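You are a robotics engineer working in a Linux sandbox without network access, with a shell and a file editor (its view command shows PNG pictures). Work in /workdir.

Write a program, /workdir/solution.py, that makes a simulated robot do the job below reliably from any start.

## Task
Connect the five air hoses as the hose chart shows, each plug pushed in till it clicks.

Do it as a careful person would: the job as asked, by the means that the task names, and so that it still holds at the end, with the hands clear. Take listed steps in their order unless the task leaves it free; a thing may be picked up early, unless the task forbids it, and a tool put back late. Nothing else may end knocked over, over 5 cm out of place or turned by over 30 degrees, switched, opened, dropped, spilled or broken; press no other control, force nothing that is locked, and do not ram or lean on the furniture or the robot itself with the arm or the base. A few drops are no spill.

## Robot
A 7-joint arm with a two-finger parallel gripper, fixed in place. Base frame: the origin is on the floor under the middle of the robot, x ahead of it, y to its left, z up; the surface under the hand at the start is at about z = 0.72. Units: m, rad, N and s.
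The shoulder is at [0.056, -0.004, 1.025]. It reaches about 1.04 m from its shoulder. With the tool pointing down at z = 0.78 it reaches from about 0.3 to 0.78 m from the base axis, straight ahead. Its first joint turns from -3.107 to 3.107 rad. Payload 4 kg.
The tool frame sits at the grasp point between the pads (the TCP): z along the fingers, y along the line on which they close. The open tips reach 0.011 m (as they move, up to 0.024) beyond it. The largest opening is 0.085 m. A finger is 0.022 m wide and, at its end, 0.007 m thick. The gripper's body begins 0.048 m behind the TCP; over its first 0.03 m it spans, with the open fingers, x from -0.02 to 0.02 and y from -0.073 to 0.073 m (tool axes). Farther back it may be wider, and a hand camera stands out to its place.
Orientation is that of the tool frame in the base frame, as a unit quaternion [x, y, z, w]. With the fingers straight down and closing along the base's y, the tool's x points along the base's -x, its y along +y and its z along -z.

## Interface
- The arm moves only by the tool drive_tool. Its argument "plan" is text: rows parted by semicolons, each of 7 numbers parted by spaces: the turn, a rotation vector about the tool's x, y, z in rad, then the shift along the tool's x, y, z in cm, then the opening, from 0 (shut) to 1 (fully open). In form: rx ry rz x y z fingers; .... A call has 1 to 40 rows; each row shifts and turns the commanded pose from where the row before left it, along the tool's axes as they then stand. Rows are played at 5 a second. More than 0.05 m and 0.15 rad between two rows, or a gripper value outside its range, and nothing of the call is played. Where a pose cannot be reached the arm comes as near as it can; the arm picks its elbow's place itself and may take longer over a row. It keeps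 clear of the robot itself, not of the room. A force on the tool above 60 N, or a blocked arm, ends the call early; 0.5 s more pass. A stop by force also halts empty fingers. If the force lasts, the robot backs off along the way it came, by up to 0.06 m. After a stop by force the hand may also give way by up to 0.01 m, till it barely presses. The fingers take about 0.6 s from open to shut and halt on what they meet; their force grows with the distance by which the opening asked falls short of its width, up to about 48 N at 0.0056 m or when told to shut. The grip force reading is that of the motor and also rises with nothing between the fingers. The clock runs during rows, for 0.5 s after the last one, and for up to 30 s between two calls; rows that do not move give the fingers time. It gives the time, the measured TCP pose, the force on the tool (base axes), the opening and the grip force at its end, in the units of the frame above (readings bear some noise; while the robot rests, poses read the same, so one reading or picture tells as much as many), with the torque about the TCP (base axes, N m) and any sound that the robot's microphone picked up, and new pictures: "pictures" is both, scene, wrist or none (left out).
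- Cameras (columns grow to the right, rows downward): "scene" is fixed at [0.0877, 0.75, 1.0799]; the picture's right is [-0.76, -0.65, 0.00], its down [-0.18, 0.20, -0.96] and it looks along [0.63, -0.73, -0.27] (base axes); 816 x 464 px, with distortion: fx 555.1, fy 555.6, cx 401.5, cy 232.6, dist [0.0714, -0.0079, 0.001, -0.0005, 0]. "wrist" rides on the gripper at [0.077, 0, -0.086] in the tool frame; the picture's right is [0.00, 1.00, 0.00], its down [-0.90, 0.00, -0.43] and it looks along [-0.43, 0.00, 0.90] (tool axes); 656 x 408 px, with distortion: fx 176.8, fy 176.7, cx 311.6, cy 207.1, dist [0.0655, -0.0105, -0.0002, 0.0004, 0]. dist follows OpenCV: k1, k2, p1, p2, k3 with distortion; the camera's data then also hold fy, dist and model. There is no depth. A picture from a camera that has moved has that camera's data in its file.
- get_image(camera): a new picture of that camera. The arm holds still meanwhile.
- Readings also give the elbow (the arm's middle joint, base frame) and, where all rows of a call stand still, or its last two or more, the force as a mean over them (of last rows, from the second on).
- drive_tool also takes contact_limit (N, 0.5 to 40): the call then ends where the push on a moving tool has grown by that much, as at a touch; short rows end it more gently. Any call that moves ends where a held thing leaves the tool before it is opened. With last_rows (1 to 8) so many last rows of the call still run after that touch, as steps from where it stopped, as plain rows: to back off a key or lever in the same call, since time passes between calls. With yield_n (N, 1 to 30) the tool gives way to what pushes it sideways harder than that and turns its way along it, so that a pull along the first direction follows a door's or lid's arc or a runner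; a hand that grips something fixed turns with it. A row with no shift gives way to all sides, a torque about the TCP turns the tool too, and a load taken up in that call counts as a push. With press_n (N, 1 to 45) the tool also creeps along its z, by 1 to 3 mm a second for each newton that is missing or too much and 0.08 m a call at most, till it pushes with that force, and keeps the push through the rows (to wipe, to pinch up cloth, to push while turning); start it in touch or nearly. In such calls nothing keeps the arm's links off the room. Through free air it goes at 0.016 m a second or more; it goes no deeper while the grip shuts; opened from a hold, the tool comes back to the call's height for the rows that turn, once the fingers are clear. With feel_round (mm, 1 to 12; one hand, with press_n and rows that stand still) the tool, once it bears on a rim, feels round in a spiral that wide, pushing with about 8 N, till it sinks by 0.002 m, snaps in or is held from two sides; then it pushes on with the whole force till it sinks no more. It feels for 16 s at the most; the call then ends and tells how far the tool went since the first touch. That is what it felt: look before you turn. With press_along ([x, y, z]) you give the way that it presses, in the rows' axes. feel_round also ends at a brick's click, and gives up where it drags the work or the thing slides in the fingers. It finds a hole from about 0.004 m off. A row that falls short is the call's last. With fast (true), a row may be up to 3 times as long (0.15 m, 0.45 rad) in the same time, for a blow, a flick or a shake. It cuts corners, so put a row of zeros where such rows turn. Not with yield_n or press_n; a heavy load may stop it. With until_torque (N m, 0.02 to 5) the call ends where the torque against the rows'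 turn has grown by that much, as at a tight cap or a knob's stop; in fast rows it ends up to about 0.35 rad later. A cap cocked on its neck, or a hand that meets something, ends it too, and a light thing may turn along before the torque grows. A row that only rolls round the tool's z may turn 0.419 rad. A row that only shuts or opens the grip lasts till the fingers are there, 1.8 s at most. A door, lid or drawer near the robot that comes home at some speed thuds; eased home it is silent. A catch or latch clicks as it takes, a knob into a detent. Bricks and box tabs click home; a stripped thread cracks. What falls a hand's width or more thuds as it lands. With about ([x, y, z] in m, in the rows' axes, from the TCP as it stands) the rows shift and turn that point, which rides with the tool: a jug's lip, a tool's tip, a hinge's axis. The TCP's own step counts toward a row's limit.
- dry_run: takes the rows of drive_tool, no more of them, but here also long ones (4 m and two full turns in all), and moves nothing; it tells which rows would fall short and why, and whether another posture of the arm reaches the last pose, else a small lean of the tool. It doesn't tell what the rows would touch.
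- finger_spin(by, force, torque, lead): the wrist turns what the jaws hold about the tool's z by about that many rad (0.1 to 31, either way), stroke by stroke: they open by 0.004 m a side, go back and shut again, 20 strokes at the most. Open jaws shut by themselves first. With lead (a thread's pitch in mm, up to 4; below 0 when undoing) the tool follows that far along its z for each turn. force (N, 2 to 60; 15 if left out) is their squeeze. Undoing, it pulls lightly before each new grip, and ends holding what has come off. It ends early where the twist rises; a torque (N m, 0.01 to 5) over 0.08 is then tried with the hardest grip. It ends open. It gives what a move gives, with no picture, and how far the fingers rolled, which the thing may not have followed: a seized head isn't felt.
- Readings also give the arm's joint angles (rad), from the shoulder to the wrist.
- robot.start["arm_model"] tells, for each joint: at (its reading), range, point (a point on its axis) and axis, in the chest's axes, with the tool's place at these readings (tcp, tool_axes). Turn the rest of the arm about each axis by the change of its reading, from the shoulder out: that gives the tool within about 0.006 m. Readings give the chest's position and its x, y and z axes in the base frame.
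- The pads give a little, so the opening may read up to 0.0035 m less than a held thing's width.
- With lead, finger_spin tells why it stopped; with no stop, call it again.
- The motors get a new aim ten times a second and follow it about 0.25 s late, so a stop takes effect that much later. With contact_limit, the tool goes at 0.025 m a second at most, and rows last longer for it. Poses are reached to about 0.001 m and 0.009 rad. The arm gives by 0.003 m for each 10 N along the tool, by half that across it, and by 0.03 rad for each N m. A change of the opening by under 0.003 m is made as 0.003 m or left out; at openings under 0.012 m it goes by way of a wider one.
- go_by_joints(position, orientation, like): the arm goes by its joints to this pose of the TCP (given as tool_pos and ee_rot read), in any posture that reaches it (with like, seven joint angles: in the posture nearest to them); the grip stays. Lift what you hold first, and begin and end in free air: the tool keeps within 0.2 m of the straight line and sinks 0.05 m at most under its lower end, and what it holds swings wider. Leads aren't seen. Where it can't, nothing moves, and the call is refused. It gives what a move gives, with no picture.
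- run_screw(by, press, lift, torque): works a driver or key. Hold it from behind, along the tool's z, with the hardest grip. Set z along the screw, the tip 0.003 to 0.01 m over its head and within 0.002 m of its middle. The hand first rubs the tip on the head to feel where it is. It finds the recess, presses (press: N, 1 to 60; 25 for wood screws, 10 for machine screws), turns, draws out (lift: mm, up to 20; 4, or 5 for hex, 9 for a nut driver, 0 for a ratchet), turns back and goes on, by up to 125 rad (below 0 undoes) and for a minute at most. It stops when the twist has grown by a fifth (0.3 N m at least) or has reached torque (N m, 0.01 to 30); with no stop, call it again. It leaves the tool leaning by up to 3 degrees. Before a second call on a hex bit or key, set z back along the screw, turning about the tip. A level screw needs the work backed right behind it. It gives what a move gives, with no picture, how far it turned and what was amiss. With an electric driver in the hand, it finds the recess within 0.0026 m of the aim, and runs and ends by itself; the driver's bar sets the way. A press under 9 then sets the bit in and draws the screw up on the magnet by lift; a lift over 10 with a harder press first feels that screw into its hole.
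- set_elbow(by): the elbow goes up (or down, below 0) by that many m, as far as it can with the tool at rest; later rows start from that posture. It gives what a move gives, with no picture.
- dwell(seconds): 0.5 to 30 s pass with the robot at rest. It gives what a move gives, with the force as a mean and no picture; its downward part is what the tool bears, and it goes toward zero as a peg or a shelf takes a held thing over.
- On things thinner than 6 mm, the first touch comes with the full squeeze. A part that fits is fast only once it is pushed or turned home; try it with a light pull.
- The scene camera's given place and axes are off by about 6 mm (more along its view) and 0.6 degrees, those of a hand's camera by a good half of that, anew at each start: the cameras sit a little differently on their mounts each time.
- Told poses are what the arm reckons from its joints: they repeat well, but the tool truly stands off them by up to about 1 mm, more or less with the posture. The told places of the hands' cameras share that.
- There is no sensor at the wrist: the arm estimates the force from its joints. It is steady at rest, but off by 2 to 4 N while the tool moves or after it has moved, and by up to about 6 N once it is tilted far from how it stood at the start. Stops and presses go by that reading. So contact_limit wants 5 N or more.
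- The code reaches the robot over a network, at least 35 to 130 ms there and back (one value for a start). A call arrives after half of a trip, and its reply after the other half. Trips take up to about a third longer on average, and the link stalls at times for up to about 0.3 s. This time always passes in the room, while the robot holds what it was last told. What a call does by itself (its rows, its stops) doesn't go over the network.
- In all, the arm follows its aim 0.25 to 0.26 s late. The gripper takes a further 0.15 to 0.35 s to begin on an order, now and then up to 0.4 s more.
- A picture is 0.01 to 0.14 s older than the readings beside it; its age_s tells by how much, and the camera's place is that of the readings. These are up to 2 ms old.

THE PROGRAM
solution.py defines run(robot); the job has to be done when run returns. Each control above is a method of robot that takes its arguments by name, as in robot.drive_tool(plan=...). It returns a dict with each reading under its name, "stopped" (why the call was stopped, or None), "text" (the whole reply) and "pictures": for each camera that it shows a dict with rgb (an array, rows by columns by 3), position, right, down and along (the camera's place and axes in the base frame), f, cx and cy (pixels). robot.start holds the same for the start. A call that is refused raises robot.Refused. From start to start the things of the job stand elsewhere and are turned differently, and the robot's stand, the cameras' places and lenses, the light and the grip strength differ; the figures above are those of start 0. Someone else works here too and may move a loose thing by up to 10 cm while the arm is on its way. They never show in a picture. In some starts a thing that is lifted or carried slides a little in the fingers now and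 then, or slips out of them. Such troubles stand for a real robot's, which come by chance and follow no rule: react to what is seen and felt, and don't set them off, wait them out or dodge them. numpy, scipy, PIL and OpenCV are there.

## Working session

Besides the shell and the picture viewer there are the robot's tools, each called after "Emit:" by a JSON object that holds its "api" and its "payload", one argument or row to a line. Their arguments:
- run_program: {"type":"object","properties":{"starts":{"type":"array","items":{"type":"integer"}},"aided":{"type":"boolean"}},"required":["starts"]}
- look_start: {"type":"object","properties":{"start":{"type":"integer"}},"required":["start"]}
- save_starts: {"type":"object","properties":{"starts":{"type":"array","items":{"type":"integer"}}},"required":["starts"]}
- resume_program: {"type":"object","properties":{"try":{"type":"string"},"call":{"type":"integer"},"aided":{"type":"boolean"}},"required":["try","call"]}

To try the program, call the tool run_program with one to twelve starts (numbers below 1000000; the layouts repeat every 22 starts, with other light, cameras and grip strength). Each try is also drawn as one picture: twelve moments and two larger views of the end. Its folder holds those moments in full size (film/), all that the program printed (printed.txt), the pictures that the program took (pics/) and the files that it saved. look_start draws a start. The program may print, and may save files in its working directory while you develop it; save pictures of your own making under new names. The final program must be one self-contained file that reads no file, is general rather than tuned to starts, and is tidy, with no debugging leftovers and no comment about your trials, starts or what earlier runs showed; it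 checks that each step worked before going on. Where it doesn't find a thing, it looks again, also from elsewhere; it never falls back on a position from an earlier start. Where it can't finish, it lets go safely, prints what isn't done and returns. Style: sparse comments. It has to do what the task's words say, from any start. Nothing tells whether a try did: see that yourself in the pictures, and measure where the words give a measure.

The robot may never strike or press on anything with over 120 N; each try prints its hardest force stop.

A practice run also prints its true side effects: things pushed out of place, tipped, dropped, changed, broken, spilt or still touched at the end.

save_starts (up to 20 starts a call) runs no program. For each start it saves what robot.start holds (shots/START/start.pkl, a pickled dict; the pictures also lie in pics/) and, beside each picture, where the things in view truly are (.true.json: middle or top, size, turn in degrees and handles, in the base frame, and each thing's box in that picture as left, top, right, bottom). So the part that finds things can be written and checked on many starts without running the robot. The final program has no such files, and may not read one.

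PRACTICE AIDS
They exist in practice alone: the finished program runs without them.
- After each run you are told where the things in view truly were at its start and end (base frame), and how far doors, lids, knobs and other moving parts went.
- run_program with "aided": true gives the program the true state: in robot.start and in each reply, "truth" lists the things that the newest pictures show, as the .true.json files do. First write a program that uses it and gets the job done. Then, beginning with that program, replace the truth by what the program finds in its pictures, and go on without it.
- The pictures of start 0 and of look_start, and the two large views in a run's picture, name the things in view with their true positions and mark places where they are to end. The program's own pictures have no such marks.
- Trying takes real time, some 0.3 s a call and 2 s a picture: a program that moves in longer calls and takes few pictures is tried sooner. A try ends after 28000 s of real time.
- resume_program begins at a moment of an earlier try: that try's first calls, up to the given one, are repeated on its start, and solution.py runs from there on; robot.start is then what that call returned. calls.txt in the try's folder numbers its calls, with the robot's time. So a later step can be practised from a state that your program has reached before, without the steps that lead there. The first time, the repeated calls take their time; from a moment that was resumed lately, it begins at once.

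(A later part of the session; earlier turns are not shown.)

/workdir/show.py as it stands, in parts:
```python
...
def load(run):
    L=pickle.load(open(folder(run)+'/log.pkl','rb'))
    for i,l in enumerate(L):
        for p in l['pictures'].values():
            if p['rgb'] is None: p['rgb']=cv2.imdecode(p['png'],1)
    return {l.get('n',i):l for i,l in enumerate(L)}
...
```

```bash
cd /workdir; cat src/20_rig.py src/30_plug.py; cat resume.py tr.sh show.py
```

```text
def spot_rig(camera):
    """Finds the row of brass sleeves between the red and the blue cylinder: (score, x, y, yaw)."""
    hue = hues(white_balanced(camera.picture["rgb"]))
    cell = 0.003
    xs, ys = np.arange(-0.4, 1.1, cell), np.arange(-1.0, 1.0, cell)
    tops = camera.project(grid(xs, ys, TABLE_Z + 0.06))
    sleeves = camera.project(grid(xs, ys, TABLE_Z + 0.044))
    red = cv2.blur(np.clip(sample(hue["red"], tops) / 0.4, 0, 1), (9, 9))
    blue = cv2.blur(np.clip(sample(hue["blue"], tops) / 0.35, 0, 1), (9, 9))
    brass = cv2.GaussianBlur(np.clip(sample(hue["yellow"], sleeves) / 0.4, 0, 1), (0, 0), 1.2)
    seeds = np.argwhere(red > 0.5)[:4000] * cell + [xs[0], ys[0]]
    vs = np.array(list(PORTS.values()))
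    best = (0.0, 0.0, 0.0, 0.0)
    if not len(seeds):
        return best
    for yaw in rad(np.arange(-120, 120, 0.5)):
        u, v = unit(yaw)[:2], unit(yaw + PI / 2)[:2]
        origins = seeds - 0.05 * u - PORTS["SHUT"] * v

        def mean(image, depth, sides):
            points = origins[:, None] + depth * u + sides[:, None] * v
            return sample(image, ((points - [xs[0], ys[0]]) / cell)[..., ::-1]).mean(1)

        score = 3 * (mean(brass, 0.009, vs) - mean(brass, 0.009, (vs[1:] + vs[:-1]) / 2))
        score += 0.5 * (mean(red, 0.05, vs[:2]) + mean(blue, 0.05, vs[-2:]))
        score[origins @ u < 0] = 0
        k = score.argmax()
        if score[k] > best[0]:
            best = (float(score[k]), *origins[k], yaw)
    return best


def find_bore(camera, guess, reach):
    """Finds a port's dark bore in the plane of the mouths (camera in the rig frame): (point, match)."""
    cell, half = 0.0002, 30
    n = half + int(reach / cell)
    steps = np.arange(-n, n + 1) * cell
    dv, dz = np.meshgrid(steps, steps)
    pixels = camera.project(guess + np.stack([0 * dv, dv, dz], -1)).astype(np.float32)
    grey = camera.picture["rgb"].astype(np.float32).mean(2)
    patch = cv2.remap(np.log(grey + 25), pixels[..., 0], pixels[..., 1], cv2.INTER_CUBIC)
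    radius = np.hypot(*np.mgrid[-half:half + 1, -half:half + 1]) * cell
    disc = np.clip((radius - 0.0031) / 0.0012, 0, 1).astype(np.float32)
    match = cv2.matchTemplate(patch, disc, cv2.TM_CCOEFF_NORMED, mask=(radius < 0.006).astype(np.float32))
    match = np.nan_to_num(match, nan=0, posinf=0, neginf=0)
    _, quality, _, (a, b) = cv2.minMaxLoc(match)
    window = patch[b:b + 2 * half + 1, a:a + 2 * half + 1]
    if window[(radius > 0.0045) & (radius < 0.006)].mean() - window[radius < 0.0025].mean() < 0.15:
        quality = 0.0
    return guess + [0, steps[a + half], steps[b + half]], quality


class Rig:
    def __init__(self, x, y, yaw):
        self.origin, self.yaw = np.array([x, y, 0.0]), yaw
        self.table = TABLE_Z
        self.sides = dict(PORTS)
        self.mount = np.zeros(6)

    @property
    def axes(self):
        return turn_z(self.yaw)

    def port(self, name):
        return np.array([0.0, self.sides[name], self.table + PORT_HEIGHT])

    def camera(self, picture):
        return Camera.told(picture).remounted(self.mount).within(self.origin, self.axes)

    def fit(self, replies):
        """Fits the rig's place and the hand camera's mount to the bores seen. Gives how many fit."""
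        nominal = np.array(list(PORTS.values()))
        spread = np.r_[np.full(3, 0.003), np.full(3, 0.006), np.full(len(PORTS), 0.001)]
        state = np.r_[self.origin[:2], self.yaw, self.mount, np.zeros(len(PORTS))]
        pictures = [reply["pictures"]["wrist"] for reply in replies]

        def adopt(x):
            self.origin, self.yaw, self.mount = np.r_[x[:2], 0], x[2], x[3:9]
            self.sides = dict(zip(PORTS, nominal + x[9:]))

        def misfit(x):
            adopt(x)
            cameras = [self.camera(picture) for picture in pictures]
            errors = [cameras[k].project(self.port(name)) - pixel for k, name, pixel in seen]
            return np.r_[np.ravel(errors), 0.3 * x[3:] / spread]

        for reach in (0.012, 0.005, 0.002):
            seen = []
            for k, reply in enumerate(replies):
                camera, free = self.camera(pictures[k]), finger_free(reply, self.mount)
                for name in PORTS:
                    line = self.port(name) - camera.position
                    distance = np.linalg.norm(line)
                    around = self.port(name) + 0.006 * np.array([[0, 1, 0], [0, -1, 0], [0, 0, 1], [0, 0, -1]])
                    if distance < 0.26 and line[0] > 0.4 * distance and sample(free, camera.project(around)).min() > 0.9:
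                        point, quality = find_bore(camera, self.port(name), reach)
                        if quality > 0.75:
                            seen.append((k, name, camera.project(point)))
            if len(seen) < 10:
                return 0
            result = least_squares(misfit, state, loss="cauchy", f_scale=0.5, x_scale=0.001)
            state = result.x
            adopt(state)
        errors = np.linalg.norm(result.fun[:2 * len(seen)].reshape(-1, 2), axis=1)
        return int((errors < 0.8).sum())


# A plug's parts along its axis, from its middle: (from, to, radius, radius).
HOSE_END, FERRULE = (-0.040, -0.0241, 0.003, 0.003), (-0.0241, -0.0148, 0.0032, 0.0044)
BODY, STEM = (-0.0148, 0.0099, 0.0074, 0.0074), (0.0099, 0.0235, 0.0028, 0.0028)
PLUG_RADIUS, PLUG_TIP = BODY[2], STEM[1]
HUE_RANGE = {"red": (0.08, 0.5), "yellow": (0.08, 0.48), "green": (0.06, 0.32), "blue": (0.08, 0.38)}


def pointing(yaw, pitch=0.0):
    return np.stack(np.broadcast_arrays(np.cos(yaw) * np.cos(pitch), np.sin(yaw) * np.cos(pitch), np.sin(pitch)), -1)


def draw_plug(camera, centre, axis, window, fine=4):
    """The share of each pixel of the window that the hose's end, ferrule, body and stem cover."""
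    left, top, width, height = window
    across = np.cross(axis, centre - camera.position)
    across /= np.linalg.norm(across)
    angles = np.linspace(0, 2 * PI, 24, endpoint=False)[:, None]
    ring = np.cos(angles) * across + np.sin(angles) * np.cross(axis, across)
    level = (camera.position - centre) @ axis
    parts = list(enumerate((HOSE_END, FERRULE, BODY, STEM)))
    canvas = np.zeros((height * fine, width * fine, 4), np.uint8)
    for k, (s0, s1, r0, r1) in sorted(parts, key=lambda p: -max(p[1][0] - level, level - p[1][1])):
        pixels = camera.project(centre + np.r_[s0 * axis + r0 * ring, s1 * axis + r1 * ring])
        corners = np.round(((pixels - [left, top] + 0.5) * fine - 0.5) * 16).astype(np.int32)
        cv2.fillConvexPoly(canvas, cv2.convexHull(corners), (255 * np.eye(4)[k]).tolist(), cv2.LINE_8, 4)
    return cv2.GaussianBlur(cv2.resize(canvas, (width, height), interpolation=cv2.INTER_AREA) / 255, (0, 0), 0.7)


def descend(cost, count):
    simplex = np.r_[np.zeros((1, count)), 1.5 * np.eye(count)]
    best = minimize(cost, np.zeros(count), method="Nelder-Mead",
                    options={"initial_simplex": simplex, "xatol": 0.1, "fatol": 0.01})
    return best.x, best.fun


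class View:
    """A wrist picture with its camera in the rig frame."""

    def __init__(self, reply, rig):
        self.rig = rig
        self.camera = rig.camera(reply["pictures"]["wrist"])
        self.in_hand = hand_camera(reply, rig.mount)
        self.free = finger_free(reply, rig.mount)
        self.image = white_balanced(self.camera.picture["rgb"])
        hue = hues(self.image)
        self.stains = {colour: np.clip((hue[colour] - low) / (high - low), 0, 1.1)
                       for colour, (low, high) in HUE_RANGE.items()}
        light = np.log(self.image.max(2) + 4)
        rays = self.camera.rays(np.stack(np.mgrid[:light.shape[0], :light.shape[1]][::-1], -1))
        spots = self.camera.position + rays * (rig.table - self.camera.position[2]) / np.minimum(rays[..., 2:], -1e-3)
        self.on_table = (self.free * (spots[..., 0] > EDGE + 0.002)).astype(np.float32)
        ground = (cv2.GaussianBlur(light * self.on_table, (0, 0), 16)
                  / (cv2.GaussianBlur(self.on_table, (0, 0), 16) + 1e-6))
        grey = np.clip((0.26 - np.max(list(hue.values()), axis=0)) / 0.08, 0, 1)
        self.stains["black"] = np.clip((ground - light) / 0.4, -1.2, 1.1) * grey * self.on_table

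    def telling(self, colour):
        """1 where the picture tells whether that colour is there: black shows only against the table."""
        return self.on_table if colour == "black" else self.free

    def shows(self, points):
        """Whether neither the gripper nor the rig hides the points."""
        ray = self.camera.position - points
        clear = sample(self.free, self.camera.project(points)) > 0.99
        for height in (0.012, 0.035, 0.06, 0.085):
            above = points + ray * (np.maximum(self.rig.table + height - points[..., 2:], 0) / ray[..., 2:])
            clear &= ~((above[..., 0] > (-0.002 if height == 0.035 else 0.018)) & (above[..., 0] < 0.092)
                       & (above[..., 1] > -0.208) & (above[..., 1] < 0.282))
        return clear

    def likeness(self, colour, centres, yaws):
        """A quick measure of how well plugs lying at these places and headings match the picture."""
        axis, ray = pointing(yaws), centres - self.camera.position
        across = np.cross(axis, ray)
        width = np.linalg.norm(across, axis=-1, keepdims=True)
        overhang = 0.006 * np.abs((axis * ray).sum(-1, keepdims=True)) / width

        def mean(lengths, widths, outward=0):
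            s, w = (a.ravel()[:, None, None] / 1000 for a in np.meshgrid(lengths, widths))
            pixels = self.camera.project(centres + (s + outward * overhang) * axis + w * across / width)
            seen = sample(self.telling(colour), pixels) > 0.99
            value = np.maximum(sample(self.stains[colour], pixels), -2 if outward else 0)
            value = (value * seen).sum(0) / np.maximum(seen.sum(0), 1)
            return np.where(seen.mean(0) > 0.4, value, np.nan)

        along = (-11, -5, 1, 6)
        body = np.minimum.reduce([mean(along, [-5]), mean(along, [5]), mean([-11], [-4, 4]), mean([6], [-4, 4])])
        body = 0.5 * (body + mean(along, (-4, 0, 4)))
        flanks = np.nan_to_num(0.5 * (mean(along, [10.5]) + mean(along, [-10.5])))
        ahead = np.nan_to_num(mean((13, 18), (-1.5, 0, 1.5), 1))
        hose = np.nan_to_num(mean((-29, -33, -37), (-1.5, 1.5)) - mean((-29, -33, -37), (-6.5, 6.5)))
        neck = np.nan_to_num(mean([-18], (-2, 0, 2), -1))
        return np.nan_to_num(0.8 * body - 0.3 * flanks - 0.6 * np.maximum(ahead, neck) + 0.25 * hose, nan=-1)

    def matcher(self, colour, camera, centre, axis):
        """A function that tells, for plugs near this one, what share of the picture's pattern they leave open."""
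        spine = camera.project(centre + np.outer([-0.028, 0.018], axis))
        margin = int(0.011 * camera.focal[0] / max((centre - camera.position) @ camera.axes[:, 2], 0.05)) + 1
        low = np.maximum(spine.min(0).astype(int) - margin, 0)
        high = np.minimum(spine.max(0).astype(int) + margin + 1, self.free.shape[::-1])
        if (high - low).min() < 5 or (spine < 0).any():
            return None
        box = np.s_[low[1]:high[1], low[0]:high[0]]
        near = np.zeros(self.free[box].shape, np.uint8)
        cv2.line(near, *(spine - low).astype(int).tolist(), 1, 2 * margin)
        used = (near > 0) & (self.telling(colour)[box] > 0)
        if used.sum() < 0.4 * near.sum():
            return None
        values = self.stains[colour][box][used] + 2

        def misfit(centre, axis):
            hose, ferrule, body, stem = np.moveaxis(draw_plug(camera, centre, axis, (*low, *(high - low))), 2, 0)
            terms = [body + hose]
            if colour == "black":
                terms += [-ferrule - 0.7 * stem, body - cv2.GaussianBlur(body, (0, 0), 0.2 * margin) * body]
            model = np.stack([term[used] for term in terms] + [np.ones(len(values))], 1)
            matt = values + body[used] * np.maximum(2.2 - values, 0) * (colour == "black")
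            return np.mean((model @ nnls(model, matt)[0] - matt) ** 2) / (matt.var() + 0.005)

        return misfit

    def fit_plug(self, colour, centre, yaw):
        """Fits a lying plug's drawing to the picture: (centre, yaw, share of the pattern explained)."""
        for _ in range(3):
            misfit = self.matcher(colour, self.camera, centre, unit(yaw))
            if misfit is None:
                return centre, yaw, 0.0
            x, rest = descend(lambda x: misfit(centre + [x[0] / 1000, x[1] / 1000, 0], unit(yaw + x[2] / 20)), 3)
            centre, yaw = centre + [x[0] / 1000, x[1] / 1000, 0], wrap(yaw + x[2] / 20)
            if np.linalg.norm(x) < 2.5:
                return centre, yaw, 1 - rest
        return centre, yaw, 0.0

    def plugs(self, colour, around, reach):
        """The plugs of that colour that lie near a place, best first, as (centre, yaw, score)."""
        steps = np.arange(-reach, reach, 0.0025)
        cells = grid(around[0] + steps, around[1] + steps, self.rig.table + PLUG_RADIUS)
        seen = self.shows(cells) & (cells[..., 0] > EDGE - 0.01)
        flat = np.abs(sample(self.stains[colour], self.camera.project(cells))) * seen
        blob = (ndimage.gaussian_filter(flat, 2) - 0.7 * ndimage.gaussian_filter(flat, 6)) * seen
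        centres = cells.reshape(-1, 3)[np.argsort(-blob, axis=None)[:min((blob > 0.2).sum(), 1500)]]
        if not len(centres):
            return []
        yaws = np.arange(30) * rad(12)
        scores = np.array([self.likeness(colour, centres, np.full(len(centres), yaw)) for yaw in yaws])
        fitted = []
        while scores.max() > 0.3 and len(fitted) < 10:
            i, j = np.unravel_index(scores.argmax(), scores.shape)
            fitted.append(self.fit_plug(colour, centres[j], yaws[i]))
            alike = np.abs(wrap(yaws - yaws[i])) < rad(30), np.linalg.norm(centres - centres[j], axis=1) < 0.012
            scores[np.outer(*alike)] = 0
        found = []
        for plug in sorted(fitted, key=lambda p: -p[2]):
            if all(np.linalg.norm(plug[0] - other[0]) > 0.02 for other in found):
                found.append(plug)
        return found

    def metal(self, colour):
        """A picture in which a plug's bare metal stands out from its body and its hose."""
        return np.log(self.image.mean(2) + 10) if colour == "black" else -0.6 * np.minimum(self.stains[colour], 1)

    def held_plug(self, colour, expected, resting=False):
        """Fits the rims of the plug between the fingers: (how far ahead of the TCP, how far beyond it, pitch, score).

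        One picture can't tell depth, so that is kept near the expected one; a resting plug stands higher if tilted.
        """
        metal = self.metal(colour)
        slope = (ndimage.gaussian_filter(metal, (0.8, 1), order=(1, 0))
                 - 0.8 * ndimage.gaussian_filter(metal, (2.5, 1), order=(1, 0)))
        ahead, beyond, pitch = np.meshgrid(np.arange(-0.02, 0.028, 0.0004), expected[1] + np.arange(-0.005, 0.0021, 0.0005),
                                           expected[2] + rad(np.arange(-30, 30.1, 1.5)), indexing="ij")

        def rim(along, radius):
            arc = np.linspace(-1, 1, 7).reshape(-1, 1, 1, 1)
            up = radius * np.cos(arc)
            points = np.broadcast_arrays(up * np.sin(pitch) - along * np.cos(pitch) - ahead, radius * np.sin(arc),
                                         beyond - along * np.sin(pitch) - up * np.cos(pitch))
            return np.tanh(sample(slope, self.in_hand.project(np.stack(points, -1))).mean(0) / 0.1)

        bleed = 0.0 if colour == "black" else 0.0003
        score = (rim(FERRULE[0] + 0.0007 - bleed, FERRULE[2]) - rim(FERRULE[1] + 0.0002, FERRULE[3])
                 + rim(BODY[1] + 0.0004 + bleed, BODY[3]))
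        if colour == "black":
            score += 0.5 * np.abs(rim(STEM[1] + 0.0008, STEM[3])) - 0.4
        sunk = beyond - expected[1] + resting * 0.009 * np.abs(np.sin(pitch - expected[2]))
        doubt = 0.1 * (sunk / 0.001) ** 2 + (0.05 if resting else 0.3) * ((pitch - expected[2]) / rad(15)) ** 2
        best = np.unravel_index((score - doubt).argmax(), score.shape)
        return ahead[best], beyond[best], pitch[best], score[best]

    def plug_in_port(self, colour, port):
        """Where along u the middle of the plug in that port is, seen from above; None if the port is empty."""
        us, metal = np.arange(-0.026, -0.004, 0.0005), self.metal(colour)

        def mean(start, end, radius):
            points = self.rig.port(port) + grid(np.linspace(start, end, 9), [-0.0012, 0, 0.0012], radius).reshape(-1, 3)
            return sample(metal, self.camera.project(points + us[:, None, None] * [1, 0, 0])).mean(1)

        ferrule, body, hose = mean(-0.024, -0.016, 0.0035), mean(-0.014, 0.0, 0.007), mean(-0.03, -0.0255, 0.003)
        return us[(2 * ferrule - body - hose).argmax()] if (ferrule - np.maximum(body, hose)).max() > 0.18 else None

    def flat(self, colour, points):
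        """The stain of that colour at points on the table; 0 where they are hidden."""
        return np.clip(sample(self.stains[colour], self.camera.project(points)), 0, 1) * self.shows(points)

    def clutter(self, points, besides=None):
        """How much there is of any other hose at points on the table."""
        return np.max([np.clip(self.flat(colour, points) * 2 - 1, 0, 1) * (0.4 if colour == "black" else 1)
                       for colour in CHART if colour != besides], axis=0)

    def trace(self, colour, start, yaw, length):
        """Follows a hose on the table from a place and heading on: points 4 mm apart."""
        paths = np.array([[[start[0], start[1], self.rig.table + 0.004]]])
        yaws, scores = np.array([yaw]), np.zeros(1)
        turns = rad(np.array([-16, -8, -3, 0, 3, 8, 16]))
        for _ in range(int(length / 0.008)):
            yaws = (yaws[:, None] + turns).ravel()
            paths = np.repeat(paths, len(turns), 0)
            new = paths[:, -1:] + pointing(yaws)[:, None] * np.array([[0.004], [0.008]])
            aside = pointing(yaws + PI / 2)[:, None] * 0.007
            ridge = self.flat(colour, new) - 0.5 * np.minimum(self.flat(colour, new + aside), self.flat(colour, new - aside))
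            gain = np.where(self.shows(new), np.maximum(ridge, 0.4 * self.clutter(new, colour)), 0.3).sum(1)
            scores = (scores[:, None] - 6 * turns ** 2).ravel() + gain
            paths = np.concatenate([paths, new], 1)
            order = np.argsort(-scores)
            places = np.round(np.c_[paths[order, -1, :2] / 0.002, yaws[order] / 0.15])
            kept = order[np.sort(np.unique(places, axis=0, return_index=True)[1])[:80]]
            paths, yaws, scores = paths[kept], yaws[kept], scores[kept]
        return paths[0]

    def covered(self, colour, path):
        """At how many points of its path a hose lies under another."""
        others = np.max([self.flat(other, path) for other in CHART if other != colour], axis=0)
        return int(((others > 0.5) & (self.flat(colour, path) < 0.35)).sum())
# usage: python3 resume.py RUN CALL body.py  -> solution.py that sets up Job with the logged rig and runs body(job)
import sys,glob,numpy as np
from show import load
L=load(sys.argv[1]);n=int(sys.argv[2])
while n not in L: n-=1
r=L[n]['rig']
src=''.join(open(f).read() for f in sorted(glob.glob('src/[0-9]*.py')))
src+='\n'+open(sys.argv[3]).read()+f'''

def run(robot):
    job = Job(robot)
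    rig = Rig({r['origin'][0]}, {r['origin'][1]}, {r['yaw']})
    rig.table = {r['table']}; rig.mount = np.array({r['mount'].tolist()}); rig.sides = { {k:float(v) for k,v in r['sides'].items()} }
    job.arm.rig = rig
    if job.arm.reply["grasp_force"] > 10: job.arm.opening = 0.0
    body(job)
'''+open('dbg.py').read()
open('solution.py','w').write(src)
#!/bin/bash
# tr.sh run.start from to
r=${1%.*}; s=${1#*.}
awk -v a=$2 -v b=$3 '/^[0-9]/{n=$1} n>=a && n<=b' /workdir/runs/$(printf %03d $r)_start$s/trace.txt | cut -c1-${4:-130} | sed 's/insert\///; s/ PIC/ P/; s/ q7 / q/; s/-0 /0 /g'
import sys,glob
import numpy as np, cv2, pickle
def save(n,im): cv2.imwrite(n,np.ascontiguousarray(im[...,::-1]))
def mont(a,n):
    h=max(i.shape[0] for i in a);w=max(i.shape[1] for i in a)
    a=[np.pad(i,((0,h-i.shape[0]),(0,w-i.shape[1]),(0,0))) for i in a]
    while len(a)%n: a.append(a[0]*0)
    return np.vstack([np.hstack(a[k:k+n]) for k in range(0,len(a),n)])
def folder(run):
    r,_,s=str(run).partition('.')
    return glob.glob(f'/workdir/runs/{int(r):03d}_start{s or "*"}')[0]
def load(run):
    L=pickle.load(open(folder(run)+'/log.pkl','rb'))
    for i,l in enumerate(L):
        for p in l['pictures'].values():
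            if p['rgb'] is None: p['rgb']=cv2.imdecode(p['png'],1)
    return {l.get('n',i):l for i,l in enumerate(L)}
if __name__=='__main__':
    L=load(sys.argv[1])
    n=int(sys.argv[2]);out=[]
    for s in sys.argv[3:]:
        if '.' in s: L=load(s); continue
        im=L[int(s[1:])]['pictures']['scene' if s[0]=='s' else 'wrist']['rgb'].copy()
        if s[0]=='z': im=cv2.resize(im[170:320,232:392],None,fx=2.5,fy=2.5,interpolation=cv2.INTER_CUBIC)
        elif s[0]=='h': im=cv2.resize(im[:340],None,fx=0.7,fy=0.7,interpolation=cv2.INTER_AREA)
        elif s[0]=='c': im=im[:340,80:540].copy()
        else: im=cv2.resize(im,(656,int(656*im.shape[0]/im.shape[1])),interpolation=cv2.INTER_AREA)
        im=(255*(im/255)**0.75).astype(np.uint8)
        cv2.putText(im,s,(5,20),0,0.7,(255,255,0),2);out.append(im)
    save('v/a.png',mont(out,n))
```

```bash
cd /workdir; ls runs; ./tr.sh 16.121 0 30 200; cat b1.py
```

```text
003_start2
004_start2
005_start2
006_start2
007_start10
008_start14
009_start0
009_start1
009_start10
009_start11
009_start13
009_start17
009_start20
009_start21
009_start3
009_start5
009_start6
009_start8
010_start0
010_start14
011_start0
012_start0
013_start1
013_start10
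013_start13
013_start17
013_start20
013_start6
014_start20
015_start20
016_start113
016_start115
016_start121
016_start122
016_start127
016_start131
017_start127
spot 2.9132137298583984
1 4s find_rig [-0.0595 0.0310 0.9204] -25 0 0 w85.3 F[1 0 1] q2.0 P
spot 2.4801974296569824
2 7s find_rig/touch_table [-0.0804 0.0300 0.8001] -90 0 0 w14.7 F[1 0 1] q0.6 
3 10s find_rig/touch_table [-0.0800 0.0297 0.7544] -90 0 0 w14.7 F[0 -1 1] q0.5 
4 13s find_rig/touch_table [-0.0796 0.0298 0.7447] -90 0 0 w14.7 F[0 0 3] q0.5  stopped in row 14: the force on the tool changed by as much as was asked; the c
5 14s find_rig/touch_table [-0.0800 0.0297 0.8009] -90 0 0 w14.7 F[0 0 0] q0.6 
6 16s find_rig [-0.0776 0.0414 0.8001] -85 0 0 w85.3 F[0 -1 0] q0.6 P out of reach, approached as far as the arm can: row 1 (row 1: joint 1 at its end (1 is at the shoulder); sho
7 16s find_rig [-0.0770 0.0414 0.8004] -84 0 0 w85.3 F[0 0 0] q0.6 P out of reach, approached as far as the arm can: row 1 (row 1: joint 1 at its end (1 is at the shoulder); sho
8 18s find_rig [-0.0594 0.0202 0.7857] -35 0 0 w85.3 F[0 0 1] q1.5 P
9 21s find_rig [-0.0897 -0.0999 0.7855] -90 0 0 w85.3 F[0 0 0] q0.8 P
10 22s find_rig [-0.0894 0.0453 0.7864] -90 0 0 w85.3 F[1 0 0] q0.4 P out of reach, approached as far as the arm can: row 5 (row 5: joint 1 at its end (1 is at the shoulder); sho
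11 23s find_rig [-0.0906 0.0499 0.7861] -104 -1 0 w85.3 F[0 0 1] q0.2 P out of reach, approached as far as the arm can: row 3 (row 3: joint 1 at its end (1 is at the shoulder); sho
12 28s find_rig [-0.0901 -0.1003 0.7860] 90 0 0 w85.3 F[0 0 1] q-2.2 P
13 30s find_rig [-0.0712 0.0158 0.7870] 54 0 0 w85.3 F[0 0 1] q-3.1 P out of reach, approached as far as the arm can: row 5 (row 5: joint 1, 7 at its end (1 is at the shoulder); 
14 31s find_rig [-0.0658 0.0038 0.7968] 48 1 1 w85.3 F[0 1 -1] q-3.1 P out of reach, approached as far as the arm can: row 2 (row 2: joint 1, 7 at its end (1 is at the shoulder); 
15 33s find_rig [-0.0551 -0.1498 0.7853] 10 0 0 w85.3 F[0 0 -0] q-3.1 P
fit 28 0.7207197402603323 [ 0.0016  0.0012 -0.0037 -0.0007 -0.002   0.002 ]
16 37s next_hose/look_down [-0.0405 0.0313 0.8902] 70 0 0 w85.3 F[0 0 0] q-2.7 P out of reach, approached as far as the arm can: row 10 (row 10: joint 1 at its end (1 is at the shoulder); s
  MISHAP None a pose is out of reach
17 38s let_go_safely [-0.0404 0.0313 0.8901] 70 0 0 w85.3 F[0 0 0] q-2.7 
18 40s let_go_safely [-0.0400 0.0313 0.9297] 70 0 0 w85.3 F[0 1 0] q-2.7 
19 41s next_hose/look_down [-0.0403 0.0341 0.9306] 71 0 0 w85.3 F[1 0 -0] q-2.7 P out of reach, approached as far as the arm can: row 2 (row 2: joint 1 at its end (1 is at the shoulder); sho
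  MISHAP None a pose is out of reach
20 42s let_go_safely [-0.0403 0.0342 0.9306] 71 0 0 w85.3 F[1 0 -0] q-2.7 
21 44s let_go_safely [-0.0403 0.0345 0.9701] 71 -1 0 w85.3 F[0 1 1] q-2.6 
22 45s next_hose/look_down [-0.0402 0.0374 0.9706] 72 0 0 w85.3 F[1 0 0] q-2.6 P out of reach, approached as far as the arm can: row 2 (row 2: joint 1 at its end (1 is at the shoulder); sho
  MISHAP None a pose is out of reach
23 47s let_go_safely [-0.0401 0.0375 0.9706] 72 0 0 w85.3 F[1 0 0] q-2.6 
24 48s let_go_safely [-0.0402 0.0369 1.0108] 72 0 0 w85.3 F[0 0 1] q-2.6 
25 49s next_hose/look_down [-0.0398 0.0393 1.0099] 73 0 0 w85.3 F[0 0 0] q-2.5 P out of reach, approached as far as the arm can: row 2 (row 2: joint 1 at its end (1 is at the shoulder); sho
  MISHAP None a pose is out of reach
26 50s let_go_safely [-0.0398 0.0393 1.0099] 73 0 0 w85.3 F[0 0 0] q-2.5 
27 52s let_go_safely [-0.0386 0.0379 1.0513] 73 1 0 w85.3 F[-1 0 1] q-2.5 
28 53s next_hose/look_down [-0.0386 0.0380 1.0512] 73 1 0 w85.3 F[-1 0 1] q-2.5 P out of reach, approached as far as the arm can: row 2 (row 2: joint 1 at its end (1 is at the shoulder); sho
  MISHAP None a pose is out of reach
29 55s let_go_safely [-0.0386 0.0379 1.0512] 73 1 0 w85.3 F[-1 0 1] q-2.5 
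30 56s let_go_safely [-0.0376 0.0364 1.0723] 72 1 -1 w85.3 F[0 0 0] q-2.4  out of reach, approached as far as the arm can: row 2 (row 2: joint 1 at its end (1 is at the shoulder); sho
def body(job):
    job.seat = np.array([0.0048, 0.0178, 0.0])
    job.look(); job.see_seat("red"); print(job.seat, TRUTH(job))
    p = job.arm.pose
    low = job.low(np.array([-0.06, p[1]]), p[3], gap=0.0015)
    job.move(low + [0, 0, 0.03, 0, 0, 0], step=0.01)
    for h in (0.02, 0.015, 0.01, 0.005, 0.0):
        ok = job.arm.go(low + [0, 0, h, 0, 0, 0], step=0.003, look=True, rest=2)
        print(h, ok, job.arm.force.round(1), job.arm.actual[2] - low[2], TRUTH(job))
    print(job.see_resting_seat("red"), job.seat)
    job.insert("red", "SHUT", p[3])
```

```bash
cd /workdir; python3 - <<'E'
from show import load
import numpy as np, pickle, glob
L=load('16.121')
for n in list(L)[:16]:
    print(n, np.round(L[n]['joint angles'],2), np.round(L[n]['tool_pos'],3), np.round(L[n]['elbow'],2))
print(L[1]['text'])
# distribution of q1 - bearing over all runs
import os
for f in sorted(glob.glob('runs/016_*'))+sorted(glob.glob('runs/013_*'))+sorted(glob.glob('runs/009_*')):
    try: L=pickle.load(open(f+'/log.pkl','rb'))
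    except Exception as e: print(f,e); continue
    q=np.array([l['joint angles'] for l in L if 'joint angles' in l]); p=np.array([l['tool_pos'] for l in L if 'joint angles' in l])
    b=np.arctan2(p[:,1],p[:,0]); d=(q[:,0]+b+np.pi)%(2*np.pi)-np.pi; d2=(q[:,0]-b+np.pi)%(2*np.pi)-np.pi
    print(f, 'q1',q[:,0].min().round(2),q[:,0].max().round(2),'q1-b',d2.min().round(2),d2.max().round(2),'q2',q[:,1].min().round(2),q[:,1].max().round(2),'q3',q[:,2].min().round(2),q[:,2].max().round(2),'q6',q[:,5].min().round(2), 'first', q[0].round(2))
E
python3 - <<'E'
import pickle,glob,numpy as np
f=sorted(glob.glob('/workdir/shots/*/start.pkl'))
for x in f:
    s=pickle.load(open(x,'rb')); print(x.split('/')[-2], np.round(s['joint angles'],2), np.round(s['tool_pos'],2), np.round(s['ee_rot'],2))
print(s['arm_model'])
E
```

```text
1 [ 3.02 -0.88  1.7   1.78  0.91  1.34  1.97] [0.391 0.28  0.92 ] [ 0.38 -0.03  1.3 ]
2 [ 3.06 -1.06  1.86  1.97  1.17  1.14  0.63] [0.377 0.268 0.8  ] [ 0.42 -0.02  1.24]
3 [ 3.06 -1.25  1.81  2.    1.36  1.23  0.52] [0.377 0.268 0.754] [ 0.46 -0.02  1.16]
4 [ 3.06 -1.29  1.8   2.    1.4   1.25  0.5 ] [0.377 0.268 0.745] [ 0.46 -0.02  1.15]
5 [ 3.04 -1.19  1.7   1.97  1.27  1.31  0.56] [0.377 0.268 0.801] [ 0.45 -0.03  1.19]
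6 [ 3.06 -1.3   1.6   1.97  1.33  1.44  0.58] [0.37  0.278 0.8  ] [ 0.46 -0.02  1.14]
7 [ 3.06 -1.3   1.6   1.96  1.33  1.44  0.59] [0.371 0.278 0.8  ] [ 0.46 -0.02  1.14]
8 [ 3.04 -1.4   1.56  1.92  1.41  1.52  1.5 ] [0.398 0.276 0.786] [ 0.47 -0.03  1.1 ]
9 [ 2.75 -1.36  1.59  1.91  1.39  1.48  0.84] [0.462 0.17  0.786] [ 0.44 -0.15  1.12]
10 [ 3.06 -1.35  1.58  2.02  1.38  1.46  0.44] [0.359 0.272 0.786] [ 0.47 -0.02  1.12]
11 [ 3.06 -1.36  1.57  2.03  1.39  1.47  0.17] [0.355 0.275 0.786] [ 0.47 -0.02  1.12]
12 [ 2.77 -1.15  1.83  1.91  1.24  1.2  -2.21] [0.462 0.169 0.786] [ 0.42 -0.13  1.2 ]
13 [ 3.06 -1.05  1.94  1.94  1.16  1.08 -3.06] [0.393 0.264 0.787] [ 0.42 -0.01  1.24]
14 [ 3.06 -0.97  2.02  1.91  1.05  1.01 -3.06] [0.406 0.26  0.797] [ 0.4  -0.01  1.27]
15 [ 3.   -0.86  2.45  1.71  0.7   0.83 -3.05] [0.522 0.159 0.785] [ 0.38 -0.03  1.3 ]
16 [ 3.06 -1.04  1.64  1.76  1.06  1.41 -2.74] [0.402 0.294 0.89 ] [ 0.42 -0.02  1.24]
time: 3.6
tool_pos: [0.3907, 0.2805, 0.9204]
ee_rot: [-0.176, 0.984, 0.0, 0.002]
contact_force: [0.6, 0.3, 0.9]
ft_torque: [-0.01, 0.11, 0.07]
gripper_width: 0.0853
grasp_force: 0.1
joint angles: [3.019, -0.881, 1.703, 1.775, 0.908, 1.339, 1.97]
elbow: [0.3799, -0.0269, 1.2968]
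joints allow a turn about the tool's z of: [5.061, -1.222]
chest position: [-0.0001, 0.0002, 1.0247]
chest axes: [[1.0, 0.0, 0.0], [0.0, 1.0, 0.0], [0.0, 0.0, 1.0]]
runs/016_start113 q1 0.31 2.0 q1-b -0.23 0.75 q2 0.36 1.26 q3 -0.53 1.27 q6 0.35 first [ 0.9   0.54 -0.03  1.56  0.02  1.05  2.56]
runs/016_start115 q1 -0.25 1.57 q1-b -0.66 0.73 q2 0.17 1.06 q3 -1.08 0.93 q6 0.12 first [-0.16  0.58 -1.08  1.86  0.59  1.06  2.33]
runs/016_start121 q1 2.75 3.07 q1-b 2.18 2.7 q2 -1.4 -0.39 q3 1.51 2.45 q6 0.83 first [ 3.02 -0.88  1.7   1.78  0.91  1.34  1.97]
runs/016_start122 q1 -0.06 1.72 q1-b -0.45 0.72 q2 0.14 0.94 q3 -0.78 0.99 q6 0.1 first [ 0.15  0.43 -0.73  1.88  0.35  0.96  2.46]
runs/016_start127 q1 -0.63 1.99 q1-b -0.77 0.89 q2 0.13 1.2 q3 -1.66 1.34 q6 -0.75 first [ 0.77  0.33 -0.1   1.9   0.04  0.91  2.59]
runs/016_start131 q1 -0.52 1.09 q1-b -0.41 0.6 q2 0.32 1.33 q3 -0.67 1.08 q6 0.21 first [-0.27  0.61 -0.67  1.59  0.41  1.09  2.21]
runs/013_start1 q1 0.15 1.94 q1-b -0.34 0.82 q2 0.25 1.09 q3 -0.68 1.32 q6 0.23 first [ 0.85  0.42  0.03  1.76 -0.02  0.97  2.67]
runs/013_start10 q1 -1.12 1.54 q1-b -0.82 0.98 q2 -0.0 0.93 q3 -1.16 1.03 q6 -0.56 first [ 0.26  0.22  0.62  2.1  -0.17  0.86 -2.24]
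runs/013_start13 q1 -0.7 1.69 q1-b -0.7 0.84 q2 0.25 1.21 q3 -1.66 1.31 q6 0.12 first [ 0.59  0.35  0.05  1.87 -0.02  0.92  2.97]
runs/013_start17 q1 -0.16 1.9 q1-b -0.5 0.79 q2 0.14 0.88 q3 -0.88 1.11 q6 -0.33 first [ 0.41  0.39 -0.56  1.89  0.25  0.94  2.41]
runs/013_start20 q1 -0.69 1.53 q1-b -0.58 1.21 q2 0.16 1.3 q3 -0.75 2.13 q6 -2.06 first [-0.23  0.22 -0.34  2.09  0.1   0.85  2.53]
runs/013_start6 q1 -1.41 0.9 q1-b -0.98 0.8 q2 0.04 1.2 q3 -1.81 1.16 q6 0.03 first [-1.3   0.88 -1.62  2.01  0.91  1.34  2.07]
runs/009_start0 q1 -0.98 0.54 q1-b -0.58 0.1 q2 0.73 1.18 q3 -1.24 0.23 q6 0.63 first [-0.54  0.95 -1.24  1.41  0.89  1.4   2.  ]
runs/009_start1 q1 0.32 1.95 q1-b 0.09 0.83 q2 0.42 1.1 q3 -0.02 1.35 q6 0.59 first [ 0.85  0.42  0.03  1.76 -0.01  0.96  2.66]
runs/009_start10 q1 -1.16 0.79 q1-b -0.75 0.47 q2 0.23 0.82 q3 -1.1 0.62 q6 0.3 first [ 0.26  0.23  0.62  2.1  -0.17  0.87 -2.24]
runs/009_start11 q1 0.28 1.86 q1-b -0.07 0.78 q2 0.44 1.06 q3 -0.22 1.24 q6 0.56 first [ 0.56  0.44 -0.2   1.74  0.1   0.96  2.7 ]
runs/009_start13 q1 0.17 1.67 q1-b 0.03 0.85 q2 0.35 1.08 q3 -0.04 1.31 q6 0.45 first [ 0.59  0.35  0.05  1.88 -0.03  0.92  2.97]
runs/009_start17 q1 0.14 1.89 q1-b -0.32 0.81 q2 0.39 0.89 q3 -0.56 1.14 q6 0.47 first [ 0.41  0.39 -0.56  1.89  0.25  0.93  2.41]
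runs/009_start20 q1 -0.39 1.41 q1-b -0.29 0.84 q2 0.22 0.89 q3 -0.34 1.31 q6 0.34 first [-0.23  0.22 -0.34  2.09  0.1   0.85  2.53]
runs/009_start21 q1 -0.38 0.98 q1-b -0.12 0.75 q2 0.63 1.23 q3 -0.25 1.32 q6 0.52 first [ 0.88  0.82  1.32  1.66 -0.82  1.33 -2.12]
runs/009_start3 q1 0.55 1.86 q1-b 0.04 0.74 q2 0.54 1.18 q3 -0.11 1.28 q6 0.66 first [ 0.88  0.54 -0.06  1.55  0.03  1.05  2.53]
runs/009_start5 q1 0.04 1.64 q1-b 0.04 0.85 q2 0.35 1.07 q3 -0.03 1.31 q6 0.45 first [ 0.64  0.35  0.09  1.88 -0.04  0.92  2.95]
runs/009_start6 q1 -1.56 0.28 q1-b -0.99 -0.14 q2 0.5 1.14 q3 -1.62 -0.08 q6 0.26 first [-1.31  0.88 -1.62  2.01  0.91  1.33  2.07]
runs/009_start8 q1 -0.43 0.84 q1-b -0.5 0.48 q2 0.62 1.23 q3 -0.87 0.78 q6 0.58 first [-0.35  0.69 -0.87  1.56  0.56  1.16  2.08]
0 [-0.74  0.68 -1.6   1.48  0.68  1.66  2.35] [0.46 0.04 1.08] [0. 1. 0. 0.]
1 [ 1.4   0.33 -0.    1.5   0.    1.32  1.73] [0.13 0.43 1.04] [0. 1. 0. 0.]
10 [ 0.02  0.5   0.69  1.4  -0.32  1.35 -2.47] [ 0.51 -0.19  1.01] [-0.  1.  0.  0.]
11 [ 0.55  0.23 -0.11  1.4   0.02  1.51  2.49] [0.39 0.24 1.11] [0. 1. 0. 0.]
12 [ 1.06  0.3  -0.02  1.53  0.    1.31  2.07] [0.26 0.38 1.04] [0. 1. 0. 0.]
13 [ 1.17  0.31 -0.05  1.48  0.02  1.35  1.92] [0.22 0.41 1.05] [ 0.  1. -0.  0.]
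14 [ 1.22  0.35  0.03  1.38 -0.01  1.4   1.96] [0.23 0.43 1.06] [0. 1. 0. 0.]
15 [ 1.09  0.28 -0.01  1.58  0.    1.28  2.04] [0.25 0.37 1.03] [ 0.  1. -0.  0.]
16 [ 1.23  0.37 -0.01  1.5   0.    1.27  1.9 ] [0.21 0.43 1.02] [0. 1. 0. 0.]
17 [ 0.29  0.31 -0.45  1.64  0.14  1.22  2.38] [0.39 0.24 1.01] [0. 1. 0. 0.]
18 [ 0.51  0.21 -0.23  1.52  0.05  1.42  2.4 ] [0.36 0.25 1.08] [-0.  1.  0.  0.]
19 [-0.55  0.44 -1.13  1.57  0.4   1.4   2.53] [0.45 0.08 1.05] [0. 1. 0. 0.]
2 [-0.2   0.49 -0.92  1.48  0.39  1.37  2.4 ] [0.47 0.17 1.03] [0. 1. 0. 0.]
20 [ 0.04  0.26 -0.53  1.45  0.13  1.46  2.58] [0.43 0.17 1.09] [0. 1. 0. 0.]
21 [ 0.84  0.59  1.62  1.59 -0.59  1.58 -2.37] [ 0.46 -0.05  1.06] [ 0.  1. -0.  0.]
22 [-0.83  0.77 -1.68  1.55  0.77  1.66  2.34] [0.46 0.01 1.05] [0. 1. 0. 0.]
23 [-0.16  0.35 -0.78  1.7   0.26  1.2   2.46] [0.42 0.16 1.  ] [0. 1. 0. 0.]
3 [ 1.18  0.33 -0.02  1.57  0.01  1.24  1.95] [0.22 0.4  1.01] [-0.  1.  0. -0.]
4 [ 1.37  0.32  0.04  1.4  -0.01  1.43  1.81] [0.16 0.43 1.07] [0. 1. 0. 0.]
44 [-0.42  0.47 -0.89  1.53  0.37  1.32  2.63] [0.49 0.07 1.02] [0. 1. 0. 0.]
45 [ 1.61  0.38 -0.03  1.44  0.01  1.32  1.5 ] [0.03 0.46 1.03] [-0.  1.  0.  0.]
5 [ 1.2   0.28 -0.02  1.48  0.    1.38  1.92] [0.21 0.4  1.06] [-0.  1.  0. -0.]
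6 [-0.78  0.74 -1.65  1.52  0.74  1.66  2.32] [0.46 0.03 1.06] [0. 1. 0. 0.]
7 [ 1.6   0.31 -0.24  1.4   0.07  1.44  1.3 ] [-0.03  0.43  1.08] [0. 1. 0. 0.]
8 [-0.49  0.41 -1.17  1.4   0.38  1.57  2.5 ] [0.45 0.11 1.11] [0. 1. 0. 0.]
9 [-0.01  0.33 -0.62  1.67  0.2   1.2   2.48] [0.42 0.18 1.  ] [0. 1. 0. 0.]
{'at': [-0.01379, 0.32812, -0.6243, 1.67377, 0.20298, 1.2048, 2.48343], 'range': [[-3.05433, 3.05433], [-2.19911, 2.19911], [-3.05433, 3.05433], [0.03491, 2.53073], [-3.05433, 3.05433], [-2.04204, 2.04204], [-3.05433, 3.05433]], 'point': [[0.06, 0.0, -0.1284], [0.0599, -0.0054, 0.0], [0.1276, -0.0127, 0.1992], [0.192, -0.0084, 0.3995], [0.3425, 0.1159, 0.3262], [0.4207, 0.1765, 0.2884], [0.4206, 0.1767, 0.1209]], 'axis': [[0.0, 0.0, 1.0], [0.0139, 0.9999, 0.0], [-0.3222, 0.0045, -0.9467], [-0.5421, 0.8189, 0.1884], [-0.7388, -0.5713, 0.3574], [-0.6117, 0.7911, 0.0001], [-0.0003, -0.0003, 1.0]], 'slides': [False, False, False, False, False, False, False], 'tcp': [0.4207, 0.1768, -0.0211], 'tool_axes': [[-1.0, -0.0001, -0.0003], [-0.0001, 1.0, 0.0003], [0.0003, 0.0003, -1.0]]}
```

Emit:
{"api": "save_starts", "payload": {
  "starts": [121]
}}

```text
shots/121: start.pkl, pics/000_scene.true.json, pics/000_wrist.true.json
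```

```bash
cd /workdir; python3 - <<'E'
import pickle,glob,numpy as np
s=pickle.load(open('shots/121/start.pkl','rb')); print(np.round(s['joint angles'],2), np.round(s['tool_pos'],2), np.round(s['ee_rot'],2), s['elbow'])
E
```

```text
[ 2.23 -0.78  1.35  1.53  0.77  1.75  2.36] [ 0.46 -0.    1.08] [0. 1. 0. 0.] [0.245, -0.224, 1.3301]
```

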